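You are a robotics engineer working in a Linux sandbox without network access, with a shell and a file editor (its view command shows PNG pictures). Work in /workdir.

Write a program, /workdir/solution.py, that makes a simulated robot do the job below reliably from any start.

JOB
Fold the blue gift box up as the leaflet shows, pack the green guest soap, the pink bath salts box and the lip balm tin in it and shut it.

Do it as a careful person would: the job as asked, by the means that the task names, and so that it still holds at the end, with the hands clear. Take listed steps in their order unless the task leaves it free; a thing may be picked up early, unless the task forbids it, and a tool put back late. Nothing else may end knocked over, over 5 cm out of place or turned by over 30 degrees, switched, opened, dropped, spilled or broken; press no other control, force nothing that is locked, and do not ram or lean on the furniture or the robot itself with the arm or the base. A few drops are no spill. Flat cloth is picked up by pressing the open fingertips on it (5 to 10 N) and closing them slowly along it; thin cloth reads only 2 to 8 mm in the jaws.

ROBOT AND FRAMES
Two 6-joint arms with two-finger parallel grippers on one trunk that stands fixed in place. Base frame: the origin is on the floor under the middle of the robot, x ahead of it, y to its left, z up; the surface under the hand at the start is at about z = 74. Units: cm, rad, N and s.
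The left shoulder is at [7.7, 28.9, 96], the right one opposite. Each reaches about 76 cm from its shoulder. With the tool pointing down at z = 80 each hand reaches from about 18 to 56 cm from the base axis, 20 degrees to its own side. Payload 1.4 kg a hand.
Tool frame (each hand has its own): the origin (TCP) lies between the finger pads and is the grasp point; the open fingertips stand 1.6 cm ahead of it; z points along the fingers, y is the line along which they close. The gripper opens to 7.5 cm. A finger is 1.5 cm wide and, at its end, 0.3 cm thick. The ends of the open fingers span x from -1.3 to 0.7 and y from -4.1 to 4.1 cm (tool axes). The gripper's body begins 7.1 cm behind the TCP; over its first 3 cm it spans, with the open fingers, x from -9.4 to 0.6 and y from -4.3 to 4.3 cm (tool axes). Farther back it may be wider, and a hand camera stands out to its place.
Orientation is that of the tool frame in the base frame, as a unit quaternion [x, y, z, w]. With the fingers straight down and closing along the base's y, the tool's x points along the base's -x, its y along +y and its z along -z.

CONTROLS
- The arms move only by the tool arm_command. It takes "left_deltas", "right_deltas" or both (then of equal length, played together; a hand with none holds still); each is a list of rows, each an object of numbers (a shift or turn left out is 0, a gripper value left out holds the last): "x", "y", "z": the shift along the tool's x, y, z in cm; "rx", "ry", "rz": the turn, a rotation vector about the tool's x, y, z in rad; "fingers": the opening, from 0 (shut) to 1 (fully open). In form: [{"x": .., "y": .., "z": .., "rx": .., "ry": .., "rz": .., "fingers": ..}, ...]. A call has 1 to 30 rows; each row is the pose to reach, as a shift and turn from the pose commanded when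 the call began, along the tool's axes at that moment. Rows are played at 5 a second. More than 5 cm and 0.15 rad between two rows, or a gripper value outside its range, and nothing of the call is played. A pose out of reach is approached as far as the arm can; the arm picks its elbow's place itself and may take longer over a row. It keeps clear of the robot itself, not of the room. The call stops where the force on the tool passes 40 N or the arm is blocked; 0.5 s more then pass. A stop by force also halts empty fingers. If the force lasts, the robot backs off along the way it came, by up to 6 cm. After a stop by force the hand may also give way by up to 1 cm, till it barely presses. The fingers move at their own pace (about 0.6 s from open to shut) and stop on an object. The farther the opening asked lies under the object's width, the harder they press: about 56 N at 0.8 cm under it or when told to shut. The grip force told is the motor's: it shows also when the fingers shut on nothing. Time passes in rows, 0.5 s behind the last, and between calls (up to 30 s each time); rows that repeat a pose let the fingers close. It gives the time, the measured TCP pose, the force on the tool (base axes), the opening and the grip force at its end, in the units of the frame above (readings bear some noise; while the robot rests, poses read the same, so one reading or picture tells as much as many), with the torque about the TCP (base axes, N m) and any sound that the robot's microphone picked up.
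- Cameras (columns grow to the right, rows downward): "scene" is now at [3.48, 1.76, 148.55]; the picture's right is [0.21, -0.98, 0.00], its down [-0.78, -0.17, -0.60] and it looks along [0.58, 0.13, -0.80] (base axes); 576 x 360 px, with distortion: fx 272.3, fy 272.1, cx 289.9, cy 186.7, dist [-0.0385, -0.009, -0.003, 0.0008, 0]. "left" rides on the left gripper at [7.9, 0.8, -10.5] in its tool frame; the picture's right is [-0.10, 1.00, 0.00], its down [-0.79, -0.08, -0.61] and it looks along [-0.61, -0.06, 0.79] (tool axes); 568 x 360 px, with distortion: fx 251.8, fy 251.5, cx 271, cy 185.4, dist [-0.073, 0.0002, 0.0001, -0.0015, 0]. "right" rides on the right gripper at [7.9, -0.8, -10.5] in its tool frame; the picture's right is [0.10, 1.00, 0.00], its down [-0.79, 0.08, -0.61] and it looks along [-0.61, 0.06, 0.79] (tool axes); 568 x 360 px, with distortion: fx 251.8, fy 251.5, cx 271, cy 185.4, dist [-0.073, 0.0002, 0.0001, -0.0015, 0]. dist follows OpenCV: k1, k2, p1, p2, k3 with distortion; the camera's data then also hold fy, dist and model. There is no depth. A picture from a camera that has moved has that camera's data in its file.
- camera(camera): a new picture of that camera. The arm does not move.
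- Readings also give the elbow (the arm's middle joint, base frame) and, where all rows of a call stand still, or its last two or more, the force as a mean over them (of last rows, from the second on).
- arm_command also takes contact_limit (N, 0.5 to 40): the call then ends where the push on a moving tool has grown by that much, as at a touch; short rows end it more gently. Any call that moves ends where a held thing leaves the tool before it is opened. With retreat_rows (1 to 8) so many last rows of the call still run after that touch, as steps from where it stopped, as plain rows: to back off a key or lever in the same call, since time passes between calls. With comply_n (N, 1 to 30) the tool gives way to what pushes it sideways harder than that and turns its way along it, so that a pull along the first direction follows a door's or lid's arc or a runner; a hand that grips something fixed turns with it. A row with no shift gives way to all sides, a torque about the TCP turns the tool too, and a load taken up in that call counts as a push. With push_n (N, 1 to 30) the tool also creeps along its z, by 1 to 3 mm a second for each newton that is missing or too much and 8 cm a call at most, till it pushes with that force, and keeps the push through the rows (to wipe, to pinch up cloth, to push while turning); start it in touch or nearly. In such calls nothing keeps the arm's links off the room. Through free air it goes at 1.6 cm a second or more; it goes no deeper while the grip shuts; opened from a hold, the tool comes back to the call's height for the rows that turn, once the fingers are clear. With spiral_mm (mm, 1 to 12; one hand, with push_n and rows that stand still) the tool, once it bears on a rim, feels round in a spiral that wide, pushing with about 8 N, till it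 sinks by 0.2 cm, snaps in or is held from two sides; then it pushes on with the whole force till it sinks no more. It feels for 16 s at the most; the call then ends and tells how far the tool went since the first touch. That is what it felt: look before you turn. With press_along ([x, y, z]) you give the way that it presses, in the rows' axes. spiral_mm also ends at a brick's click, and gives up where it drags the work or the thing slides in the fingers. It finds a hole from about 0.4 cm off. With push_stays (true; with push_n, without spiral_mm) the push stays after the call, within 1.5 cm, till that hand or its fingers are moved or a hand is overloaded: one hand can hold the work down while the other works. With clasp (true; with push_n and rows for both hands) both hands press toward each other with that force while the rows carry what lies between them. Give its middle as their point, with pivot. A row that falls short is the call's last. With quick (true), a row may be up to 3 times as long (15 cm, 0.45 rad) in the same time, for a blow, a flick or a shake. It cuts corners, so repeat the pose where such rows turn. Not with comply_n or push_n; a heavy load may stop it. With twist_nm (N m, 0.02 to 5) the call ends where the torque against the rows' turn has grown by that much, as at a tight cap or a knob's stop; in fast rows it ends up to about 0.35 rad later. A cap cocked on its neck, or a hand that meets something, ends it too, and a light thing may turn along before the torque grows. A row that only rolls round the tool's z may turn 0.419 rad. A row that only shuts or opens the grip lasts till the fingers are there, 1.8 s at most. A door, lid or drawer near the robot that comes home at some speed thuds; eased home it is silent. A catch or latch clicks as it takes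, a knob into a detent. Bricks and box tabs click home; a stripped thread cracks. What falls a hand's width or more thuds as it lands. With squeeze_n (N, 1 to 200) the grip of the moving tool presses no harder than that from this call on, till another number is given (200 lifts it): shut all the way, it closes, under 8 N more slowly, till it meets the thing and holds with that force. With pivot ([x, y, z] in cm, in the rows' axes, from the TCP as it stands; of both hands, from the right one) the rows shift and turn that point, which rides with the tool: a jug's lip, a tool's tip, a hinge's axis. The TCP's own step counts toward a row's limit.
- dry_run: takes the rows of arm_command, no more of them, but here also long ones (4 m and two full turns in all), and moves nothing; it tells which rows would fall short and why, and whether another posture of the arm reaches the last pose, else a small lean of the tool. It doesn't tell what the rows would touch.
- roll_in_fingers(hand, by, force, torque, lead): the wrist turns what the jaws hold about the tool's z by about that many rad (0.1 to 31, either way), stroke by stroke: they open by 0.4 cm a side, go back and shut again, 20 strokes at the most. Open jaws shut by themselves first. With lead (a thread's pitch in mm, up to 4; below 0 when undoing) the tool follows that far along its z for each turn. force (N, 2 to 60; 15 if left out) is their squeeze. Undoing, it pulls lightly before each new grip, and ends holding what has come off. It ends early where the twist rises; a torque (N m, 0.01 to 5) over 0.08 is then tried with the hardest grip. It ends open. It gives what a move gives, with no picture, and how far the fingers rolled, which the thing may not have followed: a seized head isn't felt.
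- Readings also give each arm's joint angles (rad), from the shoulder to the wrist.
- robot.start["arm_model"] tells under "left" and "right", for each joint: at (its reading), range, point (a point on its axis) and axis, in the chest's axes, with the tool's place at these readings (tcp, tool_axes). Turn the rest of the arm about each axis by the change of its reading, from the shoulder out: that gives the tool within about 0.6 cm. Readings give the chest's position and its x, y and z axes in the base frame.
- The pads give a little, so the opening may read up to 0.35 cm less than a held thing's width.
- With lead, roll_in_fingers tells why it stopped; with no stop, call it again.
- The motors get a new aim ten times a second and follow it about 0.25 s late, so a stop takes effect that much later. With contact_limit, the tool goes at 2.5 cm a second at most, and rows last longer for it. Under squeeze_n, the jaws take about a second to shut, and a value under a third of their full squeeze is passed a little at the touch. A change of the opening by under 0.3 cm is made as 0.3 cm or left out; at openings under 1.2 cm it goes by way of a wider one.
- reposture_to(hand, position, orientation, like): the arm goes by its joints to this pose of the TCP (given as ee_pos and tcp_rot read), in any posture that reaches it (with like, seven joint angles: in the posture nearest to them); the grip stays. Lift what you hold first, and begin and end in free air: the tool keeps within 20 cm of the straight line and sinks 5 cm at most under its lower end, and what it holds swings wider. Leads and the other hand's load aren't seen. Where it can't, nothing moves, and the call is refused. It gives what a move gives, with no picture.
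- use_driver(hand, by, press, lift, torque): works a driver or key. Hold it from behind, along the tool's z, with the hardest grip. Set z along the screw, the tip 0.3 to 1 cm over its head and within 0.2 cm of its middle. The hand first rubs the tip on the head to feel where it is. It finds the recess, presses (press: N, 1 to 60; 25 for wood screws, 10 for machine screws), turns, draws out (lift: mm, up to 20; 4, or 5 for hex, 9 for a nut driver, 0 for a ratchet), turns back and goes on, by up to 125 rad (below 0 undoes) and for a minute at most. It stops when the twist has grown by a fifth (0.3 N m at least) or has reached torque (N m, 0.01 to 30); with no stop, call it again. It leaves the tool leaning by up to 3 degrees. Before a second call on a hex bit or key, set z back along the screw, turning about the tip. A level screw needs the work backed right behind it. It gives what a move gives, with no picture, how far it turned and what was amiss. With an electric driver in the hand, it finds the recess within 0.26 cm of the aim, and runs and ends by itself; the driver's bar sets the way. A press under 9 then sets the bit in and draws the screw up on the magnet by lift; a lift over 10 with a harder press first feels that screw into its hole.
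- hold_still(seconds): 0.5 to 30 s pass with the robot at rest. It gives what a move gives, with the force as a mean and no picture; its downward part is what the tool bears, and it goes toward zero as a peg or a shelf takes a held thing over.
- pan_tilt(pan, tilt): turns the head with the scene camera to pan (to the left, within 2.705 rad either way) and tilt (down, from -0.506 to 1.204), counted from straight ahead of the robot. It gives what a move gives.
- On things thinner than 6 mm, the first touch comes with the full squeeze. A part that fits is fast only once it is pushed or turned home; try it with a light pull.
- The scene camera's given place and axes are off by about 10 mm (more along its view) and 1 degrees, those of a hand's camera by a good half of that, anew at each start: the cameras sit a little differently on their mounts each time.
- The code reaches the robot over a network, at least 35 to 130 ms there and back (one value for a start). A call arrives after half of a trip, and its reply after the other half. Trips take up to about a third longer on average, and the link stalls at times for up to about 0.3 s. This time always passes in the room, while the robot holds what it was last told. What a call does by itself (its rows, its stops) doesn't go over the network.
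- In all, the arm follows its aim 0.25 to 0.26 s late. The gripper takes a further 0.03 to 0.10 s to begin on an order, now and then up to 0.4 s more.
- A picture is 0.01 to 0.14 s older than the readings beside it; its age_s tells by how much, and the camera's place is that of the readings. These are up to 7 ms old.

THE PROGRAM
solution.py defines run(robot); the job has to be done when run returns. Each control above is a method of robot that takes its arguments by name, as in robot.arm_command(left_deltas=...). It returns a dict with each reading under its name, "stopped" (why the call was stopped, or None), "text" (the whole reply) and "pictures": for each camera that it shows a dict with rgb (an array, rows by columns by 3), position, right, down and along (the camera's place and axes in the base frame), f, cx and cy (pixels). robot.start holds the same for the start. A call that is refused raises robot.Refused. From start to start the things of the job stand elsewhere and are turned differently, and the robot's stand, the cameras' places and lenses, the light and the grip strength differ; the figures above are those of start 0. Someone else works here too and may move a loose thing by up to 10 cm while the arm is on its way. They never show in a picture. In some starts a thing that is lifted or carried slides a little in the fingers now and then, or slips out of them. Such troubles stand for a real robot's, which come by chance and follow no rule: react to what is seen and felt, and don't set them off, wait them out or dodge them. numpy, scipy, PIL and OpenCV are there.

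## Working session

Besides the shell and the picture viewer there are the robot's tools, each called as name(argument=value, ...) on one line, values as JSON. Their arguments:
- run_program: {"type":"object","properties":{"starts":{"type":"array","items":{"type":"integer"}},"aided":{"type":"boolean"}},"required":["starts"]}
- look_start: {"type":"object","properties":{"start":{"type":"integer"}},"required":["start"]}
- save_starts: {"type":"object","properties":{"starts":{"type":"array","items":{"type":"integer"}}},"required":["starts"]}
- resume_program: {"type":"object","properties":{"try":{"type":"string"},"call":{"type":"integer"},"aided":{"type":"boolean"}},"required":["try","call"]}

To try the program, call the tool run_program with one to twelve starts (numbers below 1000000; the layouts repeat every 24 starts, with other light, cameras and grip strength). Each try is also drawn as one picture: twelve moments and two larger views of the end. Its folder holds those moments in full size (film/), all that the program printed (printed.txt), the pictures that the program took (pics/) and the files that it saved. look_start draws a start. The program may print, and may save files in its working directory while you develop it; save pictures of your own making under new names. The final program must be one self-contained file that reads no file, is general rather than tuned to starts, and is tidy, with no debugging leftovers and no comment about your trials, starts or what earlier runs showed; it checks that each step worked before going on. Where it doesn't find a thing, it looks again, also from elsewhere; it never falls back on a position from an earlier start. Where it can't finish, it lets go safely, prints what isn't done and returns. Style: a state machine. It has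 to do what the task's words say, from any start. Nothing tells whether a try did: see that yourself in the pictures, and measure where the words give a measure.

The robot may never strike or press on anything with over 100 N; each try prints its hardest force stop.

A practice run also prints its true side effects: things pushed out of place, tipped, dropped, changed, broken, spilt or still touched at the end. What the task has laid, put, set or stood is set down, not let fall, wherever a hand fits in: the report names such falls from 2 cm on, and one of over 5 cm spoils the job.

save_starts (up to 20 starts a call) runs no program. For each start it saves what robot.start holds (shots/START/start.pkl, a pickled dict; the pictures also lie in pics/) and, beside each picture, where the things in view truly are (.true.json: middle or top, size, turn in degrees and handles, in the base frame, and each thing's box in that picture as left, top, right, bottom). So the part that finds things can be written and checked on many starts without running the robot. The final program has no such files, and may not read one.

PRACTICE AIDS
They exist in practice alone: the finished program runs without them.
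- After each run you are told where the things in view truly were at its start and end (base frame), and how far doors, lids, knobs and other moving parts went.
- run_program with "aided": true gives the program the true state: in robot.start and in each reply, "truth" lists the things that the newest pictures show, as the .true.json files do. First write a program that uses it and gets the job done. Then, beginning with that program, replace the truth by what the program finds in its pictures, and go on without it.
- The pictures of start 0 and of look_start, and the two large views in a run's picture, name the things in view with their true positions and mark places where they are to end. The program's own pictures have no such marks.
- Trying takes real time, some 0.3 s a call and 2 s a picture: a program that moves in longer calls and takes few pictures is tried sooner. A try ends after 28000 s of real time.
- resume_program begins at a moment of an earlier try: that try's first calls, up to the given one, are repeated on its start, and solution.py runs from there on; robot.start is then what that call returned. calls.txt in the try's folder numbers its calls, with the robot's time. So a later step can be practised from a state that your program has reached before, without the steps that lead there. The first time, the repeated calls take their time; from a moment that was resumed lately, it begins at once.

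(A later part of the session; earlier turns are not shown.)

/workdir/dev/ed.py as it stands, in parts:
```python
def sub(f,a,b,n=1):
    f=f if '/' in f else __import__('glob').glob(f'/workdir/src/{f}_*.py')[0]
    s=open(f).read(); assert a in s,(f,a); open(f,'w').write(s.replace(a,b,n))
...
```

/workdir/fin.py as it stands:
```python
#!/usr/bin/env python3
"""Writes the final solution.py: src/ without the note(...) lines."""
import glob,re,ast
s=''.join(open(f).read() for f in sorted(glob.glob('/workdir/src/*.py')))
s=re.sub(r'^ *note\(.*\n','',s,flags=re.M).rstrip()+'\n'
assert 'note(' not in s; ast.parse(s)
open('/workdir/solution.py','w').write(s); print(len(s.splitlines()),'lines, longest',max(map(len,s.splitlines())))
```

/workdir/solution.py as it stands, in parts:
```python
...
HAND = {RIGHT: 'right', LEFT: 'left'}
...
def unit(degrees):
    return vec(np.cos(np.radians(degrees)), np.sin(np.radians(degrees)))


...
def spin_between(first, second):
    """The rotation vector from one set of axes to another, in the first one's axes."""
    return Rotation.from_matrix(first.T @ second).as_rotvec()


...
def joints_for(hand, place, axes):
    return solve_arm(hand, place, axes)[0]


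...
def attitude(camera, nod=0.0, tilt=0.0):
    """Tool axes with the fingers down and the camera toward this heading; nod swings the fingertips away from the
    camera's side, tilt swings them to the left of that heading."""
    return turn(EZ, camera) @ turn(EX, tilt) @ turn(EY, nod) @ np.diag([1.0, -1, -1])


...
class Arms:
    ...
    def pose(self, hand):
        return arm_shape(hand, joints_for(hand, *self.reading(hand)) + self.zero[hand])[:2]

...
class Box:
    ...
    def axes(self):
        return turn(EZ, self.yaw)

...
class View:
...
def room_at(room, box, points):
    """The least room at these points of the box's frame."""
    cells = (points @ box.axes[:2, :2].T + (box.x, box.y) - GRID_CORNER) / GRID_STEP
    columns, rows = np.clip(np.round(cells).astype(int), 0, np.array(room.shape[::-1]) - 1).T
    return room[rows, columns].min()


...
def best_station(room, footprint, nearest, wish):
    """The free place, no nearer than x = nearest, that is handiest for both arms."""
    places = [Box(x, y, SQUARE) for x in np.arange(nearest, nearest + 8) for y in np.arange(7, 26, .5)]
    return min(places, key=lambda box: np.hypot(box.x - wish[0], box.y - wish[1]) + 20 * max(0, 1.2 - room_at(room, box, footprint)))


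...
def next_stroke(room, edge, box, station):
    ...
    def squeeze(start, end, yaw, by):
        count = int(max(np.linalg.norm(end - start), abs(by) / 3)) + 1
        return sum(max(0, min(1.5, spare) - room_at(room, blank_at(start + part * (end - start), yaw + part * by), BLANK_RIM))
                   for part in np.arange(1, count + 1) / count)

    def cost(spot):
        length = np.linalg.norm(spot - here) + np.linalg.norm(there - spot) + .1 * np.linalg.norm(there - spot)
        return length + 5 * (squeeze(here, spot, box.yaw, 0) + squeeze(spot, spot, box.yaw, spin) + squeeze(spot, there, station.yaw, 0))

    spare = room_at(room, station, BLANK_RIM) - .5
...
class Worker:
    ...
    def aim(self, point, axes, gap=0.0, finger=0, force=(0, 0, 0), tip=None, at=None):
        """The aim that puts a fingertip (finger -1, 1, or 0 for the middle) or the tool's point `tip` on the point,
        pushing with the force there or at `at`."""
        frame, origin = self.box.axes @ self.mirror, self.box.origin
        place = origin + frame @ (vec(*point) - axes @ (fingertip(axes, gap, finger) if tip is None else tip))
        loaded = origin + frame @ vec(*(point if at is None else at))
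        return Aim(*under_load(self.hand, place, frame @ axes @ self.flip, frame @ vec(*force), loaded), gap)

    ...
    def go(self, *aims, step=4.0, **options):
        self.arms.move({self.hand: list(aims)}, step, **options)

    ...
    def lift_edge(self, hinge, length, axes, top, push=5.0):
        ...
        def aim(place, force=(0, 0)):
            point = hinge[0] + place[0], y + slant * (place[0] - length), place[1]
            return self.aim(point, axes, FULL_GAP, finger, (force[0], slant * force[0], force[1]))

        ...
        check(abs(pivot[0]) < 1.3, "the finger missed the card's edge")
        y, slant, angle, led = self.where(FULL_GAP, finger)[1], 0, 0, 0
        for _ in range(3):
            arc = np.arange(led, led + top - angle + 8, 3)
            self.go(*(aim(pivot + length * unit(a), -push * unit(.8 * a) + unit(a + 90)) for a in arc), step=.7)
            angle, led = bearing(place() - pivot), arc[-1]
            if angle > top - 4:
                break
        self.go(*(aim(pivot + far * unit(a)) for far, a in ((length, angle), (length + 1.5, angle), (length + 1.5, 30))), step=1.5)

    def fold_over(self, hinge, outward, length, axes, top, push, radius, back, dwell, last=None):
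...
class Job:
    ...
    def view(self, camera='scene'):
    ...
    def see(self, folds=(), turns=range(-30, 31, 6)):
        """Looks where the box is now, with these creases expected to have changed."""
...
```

```bash
cd /workdir; sed -n 830,1200p solution.py
```

```text
# On the tuck flap's way in: the lid's and the flap's angle, the push back and down, and the play between the fingers.
TUCKING = ((35, 76, .3, 1, 1), (44, 84, .8, 1.5, .5), (49, 95, 2, 2, .2), (52, 106, 3, 2, 0), (53, 114, 3.7, 2, 0),
           (55, 117, 4, 2.5, 0), (61, 117, 4, 3, 0), (67, 116, 3.7, 3, 0), (72, 112, 3, 3, 0))
HAND_CAMERA, HAND_CAMERA_ALONG = vec(7.9, -.8, -10.5), vec(-.61, .06, .79)


def on_lid(lid, tuck, along, x=0.0, off=0.0):
    """The point so far along the tuck flap and off its middle plane, with lid and flap at these angles."""
    return vec(x, 5.8, 6.44) + turn(EX, lid) @ (11.49 * EZ + turn(EX, tuck) @ (along * EZ + off * EY))


class Job:
    def __init__(self, robot):
        self.robot, self.arms = robot, Arms(robot)
        self.box = Box(45, 14, 0)
        self.correction = {camera: np.zeros(6) for camera in ('scene', 'left', 'right')}
        self.edge = self.room = self.carried = self.emptied = None
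        self.friction = .36  # of the card on the table
        self.packed = []

    # ------------------------------------------------------------ shared moves and looks

    def pair(self, side):
        """The hand of this side and its helper."""
        return Worker(self.arms, self.box, HAND[side], side), Worker(self.arms, self.box, HAND[-side], side)

    def worker(self, side):
        return self.pair(side)[0]

    def park(self, *sides):
        for side in sides:
            self.worker(side).rise(14)
        self.arms.move({HAND[side]: [PARKED[HAND[side]]] for side in sides})

    def view(self, camera='scene'):
        view = View(self.robot.camera(camera=camera)['pictures'][camera], self.correction[camera])
        if camera in HAND.values():
            (read, read_axes), (true, true_axes) = self.arms.reading(camera), self.arms.pose(camera)
            spin = true_axes @ read_axes.T
            view.pose = true + spin @ (view.pose[0] - read), spin @ view.pose[1]
            view.hide_fingers()
        return view

    def views(self):
        """Pictures from the head: straight at the work first, then from turns to both sides."""
        yield self.view()
        for pan in (-.4, .7):
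            self.robot.pan_tilt(pan=pan, tilt=HEAD[1])
            view = self.view()
            self.robot.pan_tilt(pan=HEAD[0], tilt=HEAD[1])
            yield view

    def see(self, folds=(), turns=range(-30, 31, 6)):
        """Looks where the box is now, with these creases expected to have changed."""
        for view in self.views():
            box = view.find_box(self.box.folded(dict(folds)), turns)
            if box:
                vars(self.box).update(vars(box))
                return view
        raise Failed('the box is not in sight')

    def see_fold(self, name, expected, least):
        """Checks by sight that a crease stays folded by at least so much."""
        view = self.see({name: expected})
        self.box.folds.update(view.folds_of(self.box, {name: range(0, expected + 21, 4)}))
        check(self.fold(name) >= least, f'the {name} has not stayed up')

    def fold(self, name):
        return self.box.folds.get(name, 0)

    def hold(self, side, spot, axes, force):
        """The helper of this side holds the card down at the spot; looks where the card then lies."""
        work, helper = self.pair(side)
        if work.where()[2] < 2:
            work.stand_by()
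        helper.hold_down(spot, axes, force)
        self.see()
        check(helper.is_at((*spot, 0), 2.5) and helper.where()[2] < 1.2, 'the card is not under the hand that holds it down')

    def hold_floor(self, side):
        if not self.pair(side)[1].is_at((-4.5, 2.5, 0), 3):
            self.hold(side, (-5, 2), attitude(-90, 5, 25), 23)

    # ------------------------------------------------------------ getting ready

    def survey(self):
        self.park(LEFT, RIGHT)
        self.robot.pan_tilt(pan=HEAD[0], tilt=HEAD[1])
        view = self.see(turns=range(0, 360, 6))
        self.edge = view.table_edge()
        self.room = view.room(self.edge)

    def place_blank(self):
        """Slides the flat blank to where both hands reach all of it."""
        station = best_station(self.room, footprint_of(self.box), np.clip(self.edge + 11.5, 38.5, 46), (38, 10))
        for _ in range(16):
            stroke = next_stroke(self.room, self.edge, self.box, station)
            if stroke is None:
                return
            before = self.box.rim()
            self.slide_blank(*stroke)
            wanted = np.abs(self.box.rim() - before).mean()
            self.park(LEFT, RIGHT)
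            self.see()
            if np.abs(self.box.rim() - before).mean() < .4 * wanted:
                self.friction = min(.7, self.friction + .08)
        raise Failed('the blank does not slide to its place')

    def slide_blank(self, shift, spin, press=10):
        """Presses both hands' fingertips on the blank and carries it along; it slips a little under them.
        Of a blank with raised walls they take the floor."""
        middle = self.box.point(*BLANK_MIDDLE)[:2]
        poses = [blank_at(middle + part * shift, self.box.yaw + part * spin) for part in np.linspace(0, 1.2, 7)]
        down, along, up = {}, {}, {}
        for side, hand in HAND.items():
            work = Worker(self.arms, Box(0, 0, 0), hand, RIGHT)
            spot = (5.5 * side, 2.5) if self.box.folds else press_spot(poses, side, self.edge)
            track = np.array([pose.point(*spot, CARD) - TABLE * EZ for pose in poses])
            axes = attitude(180, 5, -25 * side) if self.box.folds else attitude(bearing(SHOULDER[hand] - track[3]), 12)
            axes = work.reaching(axes, track[0], track[-1], most=30)
            ways = np.gradient(track, axis=0)
            rubs = self.friction * press * ways / np.maximum(np.linalg.norm(ways, axis=1, keepdims=True), .03)
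            down[hand] = [work.aim(track[0] + height * EZ, axes) for height in (11 if self.box.folds else 8, 1.5)]
            along[hand] = [work.aim(track[0], axes), work.aim(track[0], axes, force=-press * EZ)]
            up[hand] = [work.aim(point, axes, force=rub - press * EZ) for point, rub in zip(track, rubs)]
            up[hand] += [up[hand][-1]] * 2 + [work.aim(track[-1] + height * EZ, axes) for height in (0, 2)]
        self.arms.move(down)
        self.arms.move(along, 1.2)
        self.arms.move(up, 2.5)
        self.box = poses[-2].folded(self.box.folds)

    def calibrate_arms(self):
        """Looks at the flat blank with both hands' cameras, which tells how far off the arms' readings are."""
        sightings = []
        for side, hand in HAND.items():
            work, count = self.worker(side), len(sightings)
            for *lean, distance in CALIBRATION_LOOKS:
                axes = attitude(*lean)
                aim = work.aim(vec(4, 4, 0) - distance * axes @ HAND_CAMERA_ALONG, axes, tip=HAND_CAMERA)
                if not within_reach(hand, *aim[:2]):
                    continue
                work.go(aim)
                view, (place, axes) = self.view(hand), self.arms.reading(hand)
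                if view.find_camera(self.box):
                    frame = self.box.axes.T
                    sightings.append((hand, joints_for(hand, place, axes), (axes.T @ (view.given[0] - place), axes.T @ view.given[1]),
                                      (frame @ (view.pose[0] - self.box.origin), frame @ view.pose[1])))
            self.park(side)
            check(len(sightings) >= count + 4, f'the {hand} camera did not make out the blank')
        before = self.box.folded({})
        self.see()
        check(np.hypot(self.box.x - before.x, self.box.y - before.y) < .5, 'the blank was moved')
        self.arms.zero, corrections, self.box = calibrate(sightings)
        for hand in HAND.values():
            self.arms.start_anew(hand, 0)
            self.arms.anchor(hand)
        view = self.view()
        check(view.fit_camera(self.box, (12, 6, 3, 2)) > 200, 'the head camera does not agree with the hands')
        place, axes = view.given
        self.correction.update(corrections, scene=np.r_[axes.T @ (view.pose[0] - place), np.degrees(spin_between(axes, view.pose[1]))])
        self.edge += self.box.x - before.x
        self.room = view.room(self.edge)

    # ------------------------------------------------------------ forming the tray of the box

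    def back_ear(self, side):
        work, name = self.worker(side), HAND[side] + ' back ear'
        self.hold_floor(side)
        if self.fold(name) < 12:
            work.lift_edge((9.5, 8.4), 5.5, attitude(-90, 20, -15), 40)
        work.fold_over((9.5, 8.4), (1, 0), 5.5, attitude(-90, 20, -20), 157, 2.2, 4, back=70, dwell=10)
        work.stand_by()
        self.see_fold(name, 90, 68)

    def tip_floor(self):
        """Creases the front wall by holding it down and tipping the rest up by an ear, so that its edge comes off the table."""
        if self.fold('front') > 25:
            return
        work, helper = self.pair(LEFT)
        helper.rise(6)
        check(self.box.point(0, -8)[0] > self.edge + 1.5, 'the front wall lies over the edge of the table')
        self.hold(LEFT, (-2, -8), attitude(180, 20, -10), 25)
        hinge, grip = vec(0, -5.9, .15), vec(9.7, 8.5, 3.4)
        axes = work.reaching(attitude(-90, 25), grip, tip=TCP)

        def aim(angle, gap=0.0, up=0.0):
            spin = turn(EX, angle)
            return work.aim(hinge + spin @ (grip - hinge) + up * EZ, spin @ axes, gap, tip=TCP,
                            force=spin @ EZ * np.clip(angle / 10 - 1, 0, 3))

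        work.go(aim(0, 4.5, 6))
        work.go(aim(0, 4.5), step=2)
        work.go(aim(0), aim(0))
        work.check_pinch('back ear')
        work.go(*map(aim, range(5, 46, 5)), step=1.5)
        work.go(*map(aim, range(40, 19, -5)), step=1.5)
        helper.rise(6)
        work.go(*map(aim, range(15, -1, -5)), step=1.5)
        work.go(aim(0, 4), step=1.5)
        work.stand_by()
        self.box.folds['front'] = 16

    def front_wall(self):
        work = self.worker(LEFT)
        self.hold(LEFT, (-4, 3), attitude(-90, 0, 35), 25)
        self.see_fold('front', round(self.fold('front')), 8)
        tilt = np.interp(self.box.point(-4, -13.4)[0], (22, 25), (0, 15))  # the hand has to keep off the robot's chest
        work.fold_over((4, -5.9), (0, -1), 6, attitude(0, 20, tilt), 155, 4.5, 4.5, back=70, dwell=20, last=9)
        work.stand_by()
        self.see_fold('front', 92, 60)

    def draw_in(self):
        """With raised walls the blank needs less room, and may fit at a handier place."""
        station = best_station(self.room, footprint_of(self.box), max(self.edge + 8, 38), (38, 10))
        shift, spin = vec(station.x - self.box.x, station.y - self.box.y), wrap(SQUARE - self.box.yaw)
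        if shift.min() < -2.5 or abs(spin) > 8:
            for side in HAND:
                self.worker(side).stand_by()
            self.slide_blank(shift, spin)
            for side in HAND:
                self.worker(side).stand_by()
            self.see()

    def front_ear(self, side):
        work, lean = self.worker(side), turn(EX, 7)
        self.hold_floor(side)

        def aim(angle, gap=0.0, up=0.0, twist=None):
            axes = lean @ attitude(180 + (angle if twist is None else twist), 15)
            return work.aim(vec(9.5, -5.9, .15) + lean @ turn(EZ, angle) @ vec(3.6, 0, 4.4) + up * EZ, axes, gap, tip=TCP)

        work.go(aim(5, 5.5, 6, 32))
        work.go(aim(5, 5.5, 0, 32), step=2)
        work.go(aim(12, 2, 0, 32), aim(32), aim(32), step=1)
        work.check_pinch('front ear')
        work.go(*map(aim, range(40, 146, 10)), step=1.5)
        self.arms.wait(10)
        work.check_pinch('front ear')
        work.go(*map(aim, range(135, 84, -10)), step=1.5)
        lean = turn(EX, -1)
        work.go(aim(85), step=1)
        work.go(aim(85, 3), aim(85, 3, 6), step=2)
        work.stand_by()
        self.see_fold(HAND[side] + ' front ear', 86, 50)

    def inner_wall(self, side):
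        work, name = self.worker(side), HAND[side] + ' inner wall'
        self.hold_floor(side)
        if self.fold(name) < 12:
            work.lift_edge((16.5, 0), 6.4, attitude(-90, 10, -15), 58)
        work.fold_over((16.5, 0), (1, 0), 6.4, attitude(-90, 10, -20), 170, 3, 4.2, back=80, dwell=15)
        work.stand_by()
        self.box.folds[HAND[side] + ' wall top'] = 40
        self.see_fold(name, 55, 25)

    def back_wall(self):
        """Raises the back wall by its left ear, in strokes, and keeps hold of it."""
        work = self.worker(LEFT)
        self.hold(LEFT, (-4, -2), attitude(-90, 15, 12), 20)
        hinge, grip = vec(0, 5.9, .15), vec(9.6, 4.0, 3.1)

        def aim(angle, lag, gap=0.0, up=0.0, down=0.0):
            return work.aim(hinge + turn(EX, angle) @ grip + up * EZ, attitude(-90, angle - lag), gap, tip=TCP,
                            force=-down * EZ, at=(5, 2, 0))

        start = self.fold('back')
        work.go(aim(start, min(45, start + 4), 4.5, 7))
        for top in (58, 85, 100)[min(2, int(start / 20)):]:
            lag = np.interp(start, (0, 26, 41), (4, 32, 45))
            work.go(aim(start, lag, 4, 3.5))
            work.go(aim(start, lag, 4), step=2)
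            work.go(aim(start, lag), aim(start, lag))
            work.check_pinch('back ear')
            work.go(*(aim(a, lag) for a in np.linspace(start, top, 12)), step=1.5)
            work.check_pinch('back ear')
            if top < 90:
                self.arms.wait(10)
                work.go(*(aim(a, lag) for a in np.linspace(top, .5 * top, 6)), step=1.5)
                work.go(aim(.5 * top, lag, 4))
                start = .55 * top - 6
        along = self.box.axes.T @ self.arms.pose('left')[1][:, 2]
        top = np.degrees(np.arctan2(along[1], -along[2])) + lag - 6
        work.go(aim(top, lag), step=1)
        work.press(aim(top, lag, down=18))
        self.worker(RIGHT).stand_by()
        self.box.folds.update(lid=0, tuck=0)
        self.see_fold('back', 90, 70)

    def outer_wall(self, side):
        """Lifts the outer wall by the raised inner one and creases it against the ears."""
        work, name = self.worker(side), HAND[side] + ' outer wall'
        if self.fold(name) > 36:
            return

        def hook(angle, gap=0.0, up=0.0):
            tilt = 6 + .35 * angle
            x, z = 6.35 * unit(angle) + 4.6 * unit(90 + tilt)
            return work.aim((9.83 + x, -.7, .15 + z + up), attitude(-90, 22, tilt), gap, tip=TCP, force=min(angle / 5, 3) * EZ)

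        if self.fold(name) < 10:
            work.go(hook(0, 5, 8))
            work.go(hook(0, 5), step=2)
            work.go(hook(0), hook(0))
            work.check_pinch('inner wall')
            work.go(*map(hook, range(5, 46, 5)), step=1.2)
            work.go(*map(hook, range(40, 19, -5)), step=1.2)
            work.go(hook(20, 5), hook(20, 5, 6))
        work.fold_over((9.83, -.5), (1, 0), 6.5, attitude(-90, 22, -35), 95, 4, 4.8, back=40, dwell=5)
        self.box.folds[name] = 50

    def lock_side(self, side):
        """Raises the outer wall round the ears and tucks the inner wall down till its tabs click into the floor."""
        work, clicks = self.worker(side), self.arms.clicks
        finger = 1 if attitude(-90)[0, 1] > 0 else -1

        def aim(x, z, tilt, gap, force=(0, 0)):
            return work.aim((9.83 + x, -.5, z), attitude(-90, 22, -tilt), gap, finger, (force[0], 0, force[1]))

        def carry(angle, off=0.0, back=0.0, push=0.0, gap=5.5):
            tilt = np.interp(angle, (55, 90), (50, 38))
            tip = 4.4 * unit(angle) + (.15 + off) * unit(angle - 90) + (0, .15) + back * unit(90 - tilt)
            return aim(*tip, tilt, gap, push * unit(angle + 90))

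        work.go(carry(42, 1.3, 5, gap=0), carry(42, 1.3, 5))
        work.go(carry(42, 1.3), step=1.2)
        work.go(*(carry(a, push=np.interp(a, (45, 90), (2, 5))) for a in range(50, 91, 5)), step=.7)
        for tilt, gap, z, down in ((23, 5.5, 4.3, 2), (12, 4.9, 3.7, 4), (0, 4, 2.8, 5), (0, 3, 1.1, 4)):
            work.go(aim(.15, z, tilt, gap, (-3, -down)), step=.7)
        pinch = aim(.1, 1.1, 0, 0, (0, -2))
        for _ in range(4):
            work.go(pinch, pinch)
            check(work.gap > .6, 'the fingers do not hold both walls')
            work.go(pinch, squeeze_n=4)  # a hard pinch keeps the tabs from sinking into their slots
            self.arms.wait(2)
            work.go(aim(1, 1.5, 0, 3), squeeze_n=200)
            if self.arms.clicks >= clicks + 2:
                break
        check(self.arms.clicks > clicks, f'the tabs of the {HAND[side]} inner wall did not click home')
        work.stand_by()
        self.see({f'{HAND[side]} {part}': 90 for part in ('outer wall', 'wall top', 'inner wall', 'front ear', 'back ear')} | {'front': 90})

    def clamp_side(self):
        """Takes the box by its finished right wall, so that the left hand is free."""
        work = self.worker(RIGHT)
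        if self.worker(LEFT).where()[2] < 8:
            self.worker(LEFT).let_go(15)
            self.worker(LEFT).stand_by()
        self.see()
        grip, axes = vec(9.5, 2, 4.4), attitude(-90, 40)
        work.go(work.aim(grip + 8 * EZ, axes, 5, tip=TCP))
        work.go(work.aim(grip, axes, 5, tip=TCP), step=2)
        work.go(work.aim(grip, axes, 0, tip=TCP))
        check(.6 < work.gap < 1.2, 'the fingers do not hold the right wall')
        work.press(work.aim(grip, axes, 0, tip=TCP, force=-18 * EZ, at=(5, 1, 0)))
        self.see()

    def place_box(self):
        """Slides the formed box, held by a wall, to where it is packed and shut."""
        work, footprint = self.worker(RIGHT), rim(oblong(-12, 13, -7, 11))[0][::2, :2]
        station = best_station(self.room, footprint, np.clip(self.edge + 7.5, 38, 41), (38, 10))
        if work.where()[2] > 8:
            if self.holds_gift() or np.linalg.norm(self.box.rim() - station.folded(self.box.folds).rim(), axis=1).max() < 4:
                return
            self.clamp_front(RIGHT)
        place, axes = self.arms.pose('right')
        spin = station.axes @ self.box.axes.T
        work.go(Aim(place, axes, 0))
        work.go(Aim(station.origin + spin @ (place - self.box.origin), spin @ axes, 0), step=1)
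        work.let_go(15)
        self.box = station.folded(self.box.folds)
        self.park(LEFT, RIGHT)
```

```bash
cd /workdir; sed -n 1200,1545p solution.py
```

```text
        self.park(LEFT, RIGHT)
        self.see()
        check(np.linalg.norm(self.box.origin - station.origin) < 3, 'the box has not come to its place')

    # ------------------------------------------------------------ packing

    def grasp_for(self, name, gift):
        """The nod and the poses, for looking and for gripping, of the handiest grasp that is within reach; else None."""
        home = bearing(SHOULDER['right'][:2] - gift.place)
        headings = [home] if name == 'tin' else sorted((gift.heading, gift.heading + 180), key=lambda h: abs(wrap(h - home)))
        for tilt, nod, heading in product((0, 7, -7, 13, -13), (30, 36, 24, 42), headings):
            axes = attitude(heading, nod, tilt)
            grip = vec(*gift.place, TABLE + 2.3 + 2 * abs(axes[2, 1])) - .8 * axes[:, 2] * (1, 1, 0)
            look = grip - 9 * axes[:, 2] + 4 * EZ
            if all(within_reach('right', place, axes) for place in (grip, grip + 5 * EZ, look)):
                return nod, Aim(look, axes, FULL_GAP), Aim(grip, axes, FULL_GAP)
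        return None

    def find_gifts(self):
        """Where the gifts lie that are not yet in the box."""
        found = {}
        for view in self.views():
            found = {name: found.get(name) or view.gift(name) for name in GIFT_WIDTH if name not in self.packed}
            if all(found.values()):
                self.packed += [name for name, gift in found.items() if self.box.holds(gift.place)]
                return {name: gift for name, gift in found.items() if name not in self.packed}
        raise Failed('a gift is not in sight')

    def draw_nearer(self, gift):
        """Presses lightly on a gift that is too far to grip and slides it to where the last one was taken from."""
        work = Worker(self.arms, Box(0, 0, 0), 'right', RIGHT)
        home = bearing(SHOULDER['right'][:2] - gift.place)
        way = unit(home if self.emptied is None else bearing(self.emptied - gift.place))
        start = vec(*gift.place + .5 * way, 2.4)
        end = start + 8 * vec(*way, 0)
        leans = [attitude(home + 90, 0, tilt) for tilt in range(30, 63, 2)]
        axes = next((axes for axes in leans if within_reach('right', *work.aim(start + 3 * EZ, axes)[:2])), leans[-1])
        work.go(work.aim(end + 8 * EZ, axes), work.aim(start + 3 * EZ, axes))
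        work.go(work.aim(start, axes), work.aim(start, axes, force=-4 * EZ), step=1)
        work.go(work.aim(end, axes, force=vec(*1.5 * way, -4)), work.aim(end + 3 * EZ, axes), step=1.2)
        self.park(RIGHT)

    def pick(self):
        """Takes the next gift that is within reach and lifts it."""
        if self.holds_gift():
            return 'put the gift in'
        work = self.worker(RIGHT)
        for _ in range(4):
            self.see()
            gifts = self.find_gifts()
            if not gifts:
                return 'right wing'
            name = next((name for name in gifts if self.grasp_for(name, gifts[name])), None)
            if name:
                break
            self.draw_nearer(min(gifts.values(), key=lambda gift: np.linalg.norm(gift.place - SHOULDER['right'][:2])))
        check(name, 'a gift is out of reach')
        gift = gifts[name]
        for _ in range(3):
            look = self.grasp_for(name, gift)[1]
            work.go(look._replace(place=vec(*look.place[:2], TABLE + 18), gap=0), look)
            before, gift = gift, self.view('right').gift(name)
            check(gift and self.grasp_for(name, gift), f'the {name} is not where it was')
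            if np.linalg.norm(gift.place - before.place) < 2:
                break
        nod, _, grip = self.grasp_for(name, gift)
        work.go(grip._replace(place=grip.place + 4 * EZ))
        work.go(grip, step=2)
        work.go(grip._replace(gap=0), squeeze_n=20)
        self.carried, self.emptied = (name, nod, grip), gift.place
        self.check_carried()
        work.go(Aim(grip.place + 3 * EZ, grip.axes, 0), Aim(grip.place + 5 * EZ, grip.axes, 0), step=2)
        return 'put the gift in'

    def holds_gift(self):
        return bool(self.carried) and abs(self.arms.gap('right') - GIFT_WIDTH[self.carried[0]]) < .6

    def check_carried(self):
        check(self.holds_gift(), f'the fingers do not hold the {self.carried[0]}')

    def put(self):
        """Sets the gift down in the next free place, from left to right."""
        work, (name, nod, _) = self.worker(RIGHT), self.carried
        x, tilt = SLOTS[len(self.packed)]
        level, axes = attitude(-90, nod + 3), attitude(-90, nod, tilt)
        goal = vec(x, .3, 2.3 + 2.2 * abs(axes[2, 1]))
        work.go(work.aim((max(24, work.where()[0]), -5, 8.5), level, tip=TCP))
        self.check_carried()
        self.see()
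        above = work.aim((.6 * x, -1.5, 11.5), attitude(-90, nod + 3, tilt), tip=TCP)
        work.go(work.aim((16, -3, 11.5), level, tip=TCP), above)
        self.check_carried()
        work.go(work.aim(goal, axes, tip=TCP), step=1.5)
        self.check_carried()
        gap = work.gap + 1
        check(work.is_at(goal, 1.5, TCP), f'the {name} does not get down to its place')
        work.go(work.aim(goal, axes, gap, tip=TCP))
        self.carried = None
        work.go(work.aim(goal + (-.1 * x, 0, 2), axes, gap, tip=TCP), above._replace(gap=gap), step=2, squeeze_n=200)
        work.go(work.aim((22, -5, 15), level, tip=TCP))
        self.park(RIGHT)
        gift = self.see().gift(name)
        check(not gift or self.box.holds(gift.place), f'the {name} has not stayed in the box')
        self.packed.append(name)
        return 'pick a gift'

    # ------------------------------------------------------------ shutting

    def clamp_front(self, side):
        """This side's hand takes the box by its front wall."""
        work, grip, axes = self.worker(side), vec(6.2, -5.9, 5.2), attitude(0, 45)
        if work.is_at(grip, 2.5, TCP):
            return
        work.go(work.aim((16, -6, 14), axes, 5, tip=TCP), work.aim(grip + (1, 0, 6), axes, 4, tip=TCP))
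        work.go(work.aim(grip, axes, 4, tip=TCP), step=2)
        work.go(work.aim(grip, axes, 0, tip=TCP))
        work.check_pinch('front wall')
        work.press(work.aim(grip, axes, 0, tip=TCP, force=-12 * EZ, at=(5, -4, 0)))
        self.see()

    def wing(self, side):
        """Twists a wing of the upright lid inward, then squeezes it flat on the lid so that it springs back to square."""
        work, helper, name = self.worker(side), self.worker(-side), HAND[side] + ' wing'
        hinge, start = vec(8.68, 6.2, 13.5), self.fold(name)
        if start > 75:
            return

        def aim(angle, gap=0.0, back=0.0):
            axes = attitude(-angle, 44)
            return work.aim(hinge + 4 * vec(*unit(-angle), 0) - back * axes[:, 2], axes, gap, tip=TCP)

        def from_side(x, y, gap):
            return work.aim((x, y, 14.3), attitude(0, 48), gap)

        self.clamp_front(-side)
        work.go(aim(start, 5, 7))
        work.go(aim(start, 5), step=2)
        work.go(aim(start), aim(start))
        work.check_pinch('wing')
        work.go(*map(aim, np.arange(110, start, -5)[::-1]), step=1.5)
        self.arms.wait(8)
        work.go(*map(aim, range(105, 59, -5)), step=1.5)
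        work.go(aim(60, 4), aim(60, 4, 7), step=2)
        work.go(from_side(15, 5.6, 4.4))
        work.go(from_side(5.5, 5.6, 4.4), step=1)
        work.go(from_side(5.5, 6, 0), step=1)
        thickness = work.gap
        work.go(from_side(5.5, 5.6, 4.4), from_side(15, 5.6, 4.4), step=2)
        check(.45 < thickness < 1, 'the wing was not squeezed on the lid')
        self.box.folds[name] = 90
        if side == RIGHT:
            helper.let_go(15)
            helper.go(helper.aim((18, -3, 17), attitude(0, 40)))
            self.see()

    def tuck(self):
        """Bends the tuck flap forward and holds it so, till it keeps the bend."""
        work, start = self.worker(LEFT), self.fold('tuck') + 4
        if start > 54:
            return

        def aim(lid, hand, gap=0.0, back=0.0):
            axes = turn(EX, hand) @ attitude(0, 30)
            return work.aim(on_lid(lid, hand - lid, 3.8, 3) - back * axes[:, 2], axes, gap, tip=TCP)

        def path(*keys):
            return [aim(*key) for a, b in zip(keys, keys[1:]) for key in np.linspace(a, b, 8)[1:]]

        self.clamp_front(RIGHT)
        work.go(work.aim((13, 4, 27), turn(EX, 15) @ attitude(0, 35), 5, tip=TCP), aim(-1, start + 8, 5, 4.5))
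        work.go(aim(-1, start, 5), step=2)
        work.go(aim(-1, start), aim(-1, start))
        work.check_pinch('tuck flap')
        work.go(*path((-1, start), (-12, 60), (-30, 76)), step=1.5)
        self.arms.wait(30)
        work.check_pinch('tuck flap')
        work.go(*path((-30, 76), (3, 70)), step=1.5)
        work.go(aim(3, 70, 3), aim(3, 70, 3, 5), work.aim((12, 0, 25), turn(EX, 45) @ attitude(0, 40), 3), step=2)
        self.worker(RIGHT).let_go(15)
        self.park(RIGHT)
        self.see_fold('tuck', 59, 30)

    def lower_lid(self):
        """Pushes the lid part way down, so that it stays leaning forward."""
        work = self.worker(LEFT)

        def aim(lid, along, off=.15, down=0.0):
            return work.aim(on_lid(lid, 0, along, 0, off), attitude(0, 42, np.interp(lid, (0, 50), (3, 20))), force=-down * EZ)

        work.go(work.aim((12, 3, 24), attitude(0, 45, 35)), work.aim((2, 8.5, 23), attitude(0, 42, 15)))
        work.go(aim(0, -1.5, 2), step=2)
        work.go(*(aim(lid, along, down=1) for lid, along in ((10, -2), (25, -2.7), (40, -3.3), (52, -3.8))), step=1)
        check(work.is_at(on_lid(52, 0, -3.8), 4), 'the lid does not give way')
        work.go(aim(20, -3, 1), aim(15, 4, 1), step=2)
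        work.go(work.aim((8, 11, 20), attitude(0, 42)))
        self.see_fold('lid', 18, 8)

    def shut(self):
        """With the left fingers behind the box, the right hand bends the flap in and lowers the lid over it."""
        work, helper = self.worker(RIGHT), self.worker(LEFT)
        stop = attitude(0, 42, -18)
        helper.go(helper.aim((2, 11, 14), attitude(0, 42, 0)), helper.aim((0, 10, 4), stop))
        helper.go(helper.aim((-.5, 8.5, .8), stop), helper.aim((-.5, 6.4, .8), stop), step=1)
        helper.press(helper.aim((-.5, 6.4, .1), stop, force=-15 * EZ))
        self.box.x, self.box.y = self.box.point(0, helper.where()[1] - 6.1)[:2]

        def straddle(lid, tuck, push, down, slack, shift=(0, 0)):
            """One finger's pad on the flap, the other one on the lid."""
            front, lean = on_lid(lid, tuck, 3.7, .5, .15), np.clip(lid + tuck / 2 - 90, -10, 32)
            normal = turn(EX, lid) @ EY
            gap = (on_lid(lid, 0, 0, .5, .15) - front) @ normal / (turn(EX, lean) @ EY @ normal)
            return work.aim(front + (0, *shift), attitude(0, 45, lean), min(FULL_GAP, gap + slack), 1, (0, push, -down))

        def press(y, z, lean, down):
            """The rear finger alone on the lid."""
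            return work.aim((.5, y, z), attitude(0, 45, lean), 7, -1, -down * EZ)

        lid, tuck, shift = self.fold('lid'), self.fold('tuck'), np.zeros(2)
        work.go(work.aim((16, -2, 23), attitude(0, 40)))
        if lid < 64:
            work.go(straddle(lid + 4, tuck, 0, 0, 2.5, (-.5, 4)))
            work.go(straddle(lid + 4, tuck + 6, 0, .5, 2.5, (-.3, 0)), step=1)
            for least, tuck, push, down, slack in TUCKING:
                angle = max(least, min(lid, 54))
                work.go(straddle(angle, tuck, push, down, slack, shift), step=.7)
                miss = (on_lid(angle, tuck, 3.7, 0, .15) - work.where(work.gap, 1))[1:]
                shift = np.clip(shift + .6 * miss * (tuck > 90), -1.5, 1.5)
        else:
            work.go(press(-1.4, 13, 22, 0))
        work.go(press(-1.4, 8.6, 22, 4), step=.7)
        work.go(press(-2.2, 7.5, 12, 4), press(-2.6, 6.5, 8, 10), step=.5)
        self.arms.wait(3)
        work.go(press(-2.6, 6.5, 8, 0), press(-2.6, 8, 8, 0), step=.5)
        work.go(press(-1, 17, 10, 0), step=1.5)
        helper.go(helper.aim((-.5, 6.4, .5), stop), helper.aim((0, 9, 1), stop), helper.aim((2, 11, 14), attitude(0, 42, 0)), step=2)
        self.park(LEFT)

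    def inspect(self):
        """Looks at the lid from the side."""
        work = self.worker(RIGHT)
        work.go(work.aim((20, -4, 22), attitude(0, 40)), work.aim((17, 0, 18.5), attitude(0, 42)))
        view = self.view('right')
        self.park(RIGHT)
        self.see({'lid': 90, 'tuck': 90})
        self.box.folds.update(view.folds_of(self.box, {'lid': range(0, 94, 3), 'tuck': range(40, 101, 6)}))
        check(self.fold('lid') > 82, 'the lid has not stayed shut')

    # ------------------------------------------------------------ after a failure

    def get_clear(self):
        """Takes the hands off the card, the one that was at work first; a gift that is still held stays in the hand."""
        sides = sorted(HAND, key=lambda side: HAND[side] not in self.arms.busy)
        if self.holds_gift():
            self.worker(RIGHT).rise(12)
            sides.remove(RIGHT)
        else:
            self.carried = None
        for side in sides:
            self.worker(side).back_out()
        self.park(*sides)

    def recover(self, creases):
        """Gets clear and looks where the box is and how far these creases have got."""
        self.get_clear()
        view = self.view()
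        for name in creases:
            self.box.folds.update(view.folds_of(self.box, {name: range(0, 111, 4)}))
        view = self.see(turns=range(0, 360, 6))
        for name in creases:
            self.box.folds.update(view.folds_of(self.box, {name: range(0, 111, 4)}))

    def give_up(self):
        """Sets a gift that is still held back where it lay, and gets clear."""
        if self.holds_gift():
            work, grip = self.worker(RIGHT), self.carried[2]._replace(gap=0)
            work.rise(12)
            work.go(grip._replace(place=grip.place + 10 * EZ), grip, step=2)
            self.carried = None
        self.get_clear()


# ---------------------------------------------------------------- the state machine

State = namedtuple('State', 'step arguments again creases', defaults=((), None, ()))
# A state that works leads to the next one, unless its step names another. One that fails leads, after a look at
# its creases, to `again`, or else to itself.
STATES = {
    'survey': State(Job.survey),
    'fetch the blank': State(Job.place_blank),
    'calibrate': State(Job.calibrate_arms, again='fetch the blank'),
    'square the blank': State(Job.place_blank),
    'left back ear': State(Job.back_ear, [LEFT], creases=['left back ear']),
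    'front crease': State(Job.tip_floor, creases=['left back ear']),
    'front wall': State(Job.front_wall, again='front crease', creases=['front']),
    'draw in': State(Job.draw_in),
    'left front ear': State(Job.front_ear, [LEFT], creases=['front', 'left front ear']),
    'left inner wall': State(Job.inner_wall, [LEFT], creases=['left inner wall']),
    'right back ear': State(Job.back_ear, [RIGHT], creases=['right back ear']),
    'right front ear': State(Job.front_ear, [RIGHT], creases=['front', 'right front ear']),
    'right inner wall': State(Job.inner_wall, [RIGHT], creases=['right inner wall']),
    'draw in further': State(Job.draw_in),
    'back wall': State(Job.back_wall, creases=['back']),
    'right outer wall': State(Job.outer_wall, [RIGHT], 'back wall', ['back', 'right outer wall']),
    'lock the right side': State(Job.lock_side, [RIGHT], 'back wall', ['back', 'right outer wall']),
    'clamp the side': State(Job.clamp_side),
    'left outer wall': State(Job.outer_wall, [LEFT], 'clamp the side', ['left outer wall']),
    'lock the left side': State(Job.lock_side, [LEFT], 'clamp the side', ['left outer wall']),
    'place the box': State(Job.place_box),
    'pick a gift': State(Job.pick, again='place the box'),
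    'put the gift in': State(Job.put, again='place the box'),
    'right wing': State(Job.wing, [RIGHT], 'place the box', ['right wing']),
    'left wing': State(Job.wing, [LEFT], 'place the box', ['left wing']),
    'tuck flap': State(Job.tuck, again='place the box', creases=['tuck']),
    'lower the lid': State(Job.lower_lid, creases=['lid']),
    'shut the lid': State(Job.shut, again='inspect'),
    'inspect': State(Job.inspect, again='shut the lid'),
}
NEXT = dict(zip(STATES, [*list(STATES)[1:], None]))
ATTEMPTS = 4


def work_through(job, name):
    """Runs the states from this one on; gives the one that could not be done, or None."""
    failures = Counter()
    while name:
        state = STATES[name]
        try:
            name = state.step(job, *state.arguments) or NEXT[name]
        except Failed as trouble:
            print(f'{name}: {trouble}')
            failures[name, len(job.packed)] += 1
            if failures[name, len(job.packed)] == ATTEMPTS or not any(tried(job.recover, state.creases) for _ in range(ATTEMPTS)):
                return name
            name = state.again or name
    return None


def run(robot):
    job = Job(robot)
    stuck = work_through(job, 'survey')
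    if stuck:
        any(tried(job.give_up) for _ in range(ATTEMPTS))
        names = list(STATES)
        print('Not done:', ', '.join(names[names.index(stuck):]))
    else:
        print('The box is folded, packed and shut.')
```

```bash
cd /workdir; cat dev/ed.py; cp -r src old/src_ctx11a; cat > /tmp/e1.py <<'EOF'
exec(open('/workdir/dev/ed.py').read())
sub('e',"""    return min(places, key=lambda box: np.hypot(box.x - wish[0], box.y - wish[1]) + 20 * max(0, 1.2 - room_at(room, box, footprint)))
""","""
    def cost(box):
        return np.hypot(box.x - wish[0], box.y - wish[1]) + 20 * max(0, 1.2 - room_at(room, box, footprint))

    return min(places, key=cost)
""")
sub('e',"""        return length + 5 * (squeeze(here, spot, box.yaw, 0) + squeeze(spot, spot, box.yaw, spin) + squeeze(spot, there, station.yaw, 0))
""","""        legs = (here, spot, box.yaw, 0), (spot, spot, box.yaw, spin), (spot, there, station.yaw, 0)
        return length + 5 * sum(squeeze(*leg) for leg in legs)
""")
sub('f',"""        self.go(*(aim(pivot + far * unit(a)) for far, a in ((length, angle), (length + 1.5, angle), (length + 1.5, 30))), step=1.5)
""","""        away = (length, angle), (length + 1.5, angle), (length + 1.5, 30)
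        self.go(*(aim(pivot + far * unit(a)) for far, a in away), step=1.5)
""")
sub('g',"""                    sightings.append((hand, joints_for(hand, place, axes), (axes.T @ (view.given[0] - place), axes.T @ view.given[1]),
                                      (frame @ (view.pose[0] - self.box.origin), frame @ view.pose[1])))
""","""                    mount = axes.T @ (view.given[0] - place), axes.T @ view.given[1]
                    seen = frame @ (view.pose[0] - self.box.origin), frame @ view.pose[1]
                    sightings.append((hand, joints_for(hand, place, axes), mount, seen))
""")
sub('g',"""        self.correction.update(corrections, scene=np.r_[axes.T @ (view.pose[0] - place), np.degrees(spin_between(axes, view.pose[1]))])
""","""        corrections['scene'] = np.r_[axes.T @ (view.pose[0] - place), np.degrees(spin_between(axes, view.pose[1]))]
        self.correction = corrections
""")
sub('g',"""        self.see({f'{HAND[side]} {part}': 90 for part in ('outer wall', 'wall top', 'inner wall', 'front ear', 'back ear')} | {'front': 90})
""","""        parts = 'outer wall', 'wall top', 'inner wall', 'front ear', 'back ear'
        self.see({f'{HAND[side]} {part}': 90 for part in parts} | {'front': 90})
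""")
sub('g',"""        helper.go(helper.aim((-.5, 6.4, .5), stop), helper.aim((0, 9, 1), stop), helper.aim((2, 11, 14), attitude(0, 42, 0)), step=2)
""","""        helper.go(helper.aim((-.5, 6.4, .5), stop), helper.aim((0, 9, 1), stop), behind, step=2)
""")
sub('g',"""        stop = attitude(0, 42, -18)
        helper.go(helper.aim((2, 11, 14), attitude(0, 42, 0)), helper.aim((0, 10, 4), stop))
""","""        stop, behind = attitude(0, 42, -18), helper.aim((2, 11, 14), attitude(0, 42))
        helper.go(behind, helper.aim((0, 10, 4), stop))
""")
EOF
python3 /tmp/e1.py; ./fin.py; cat > /tmp/unused.py <<'EOF'
import ast
t=ast.parse(open('/workdir/solution.py').read())
src=open('/workdir/solution.py').read()
for f in ast.walk(t):
    if isinstance(f,ast.FunctionDef):
        st={};ld=set()
        for n in ast.walk(f):
            if isinstance(n,ast.Name):
                (ld.add(n.id) if isinstance(n.ctx,ast.Load) else st.setdefault(n.id,n.lineno))
        for a in f.args.args+f.args.kwonlyargs:
            if a.arg not in ld and a.arg!='self': print('arg',f.name,a.arg)
        for k,l in st.items():
            if k not in ld and k!='_': print('var',f.name,k,l)
names=[n.name for n in ast.walk(t) if isinstance(n,(ast.FunctionDef,ast.ClassDef))]+[x.id for n in t.body if isinstance(n,ast.Assign) for tt in n.targets for x in ast.walk(tt) if isinstance(x,ast.Name)]
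import re
for n in set(names):
    if len(re.findall(r'\b'+n+r'\b',src))<2: print('unused',n)
attrs={n.attr for n in ast.walk(t) if isinstance(n,ast.Attribute) and isinstance(n.ctx,ast.Store)}
loads={n.attr for n in ast.walk(t) if isinstance(n,ast.Attribute) and isinstance(n.ctx,ast.Load)}
print('attrs',attrs-loads)
import builtins
defined=set(dir(builtins))|{n.id for n in ast.walk(t) if isinstance(n,ast.Name) and isinstance(n.ctx,ast.Store)}|set(names)|{a.arg for n in ast.walk(t) if isinstance(n,ast.arguments) for a in n.args+n.kwonlyargs+[x for x in (n.vararg,n.kwarg) if x]}|{(a.asname or a.name) for n in ast.walk(t) if isinstance(n,(ast.Import,ast.ImportFrom)) for a in n.names}|{n.name for n in ast.walk(t) if isinstance(n,ast.ExceptHandler)}
print('undefined',{n.id for n in ast.walk(t) if isinstance(n,ast.Name)}-defined)
EOF
python3 /tmp/unused.py; grep -n "note(" src/*.py | wc -l; python3 -c "import solution"
```

```text
def sub(f,a,b,n=1):
    f=f if '/' in f else __import__('glob').glob(f'/workdir/src/{f}_*.py')[0]
    s=open(f).read(); assert a in s,(f,a); open(f,'w').write(s.replace(a,b,n))
def meth(f,name,new):
    """replace a method or function"""
    import re
    f=__import__('glob').glob(f'/workdir/src/{f}_*.py')[0]; s=open(f).read()
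    m=re.search(r'^( *)def '+name+r'\(.*?(?=^\1(def |@|# ---|[A-Z])|^(class|def|# ---)|\Z)',s,re.S|re.M); assert m,name
    tail=m.group()[len(m.group().rstrip('\n')):]
    open(f,'w').write(s[:m.start()]+(new.strip('\n')+tail if new else '')+s[m.end():])
1554 lines, longest 130
unused run
attrs set()
undefined set()
44
```

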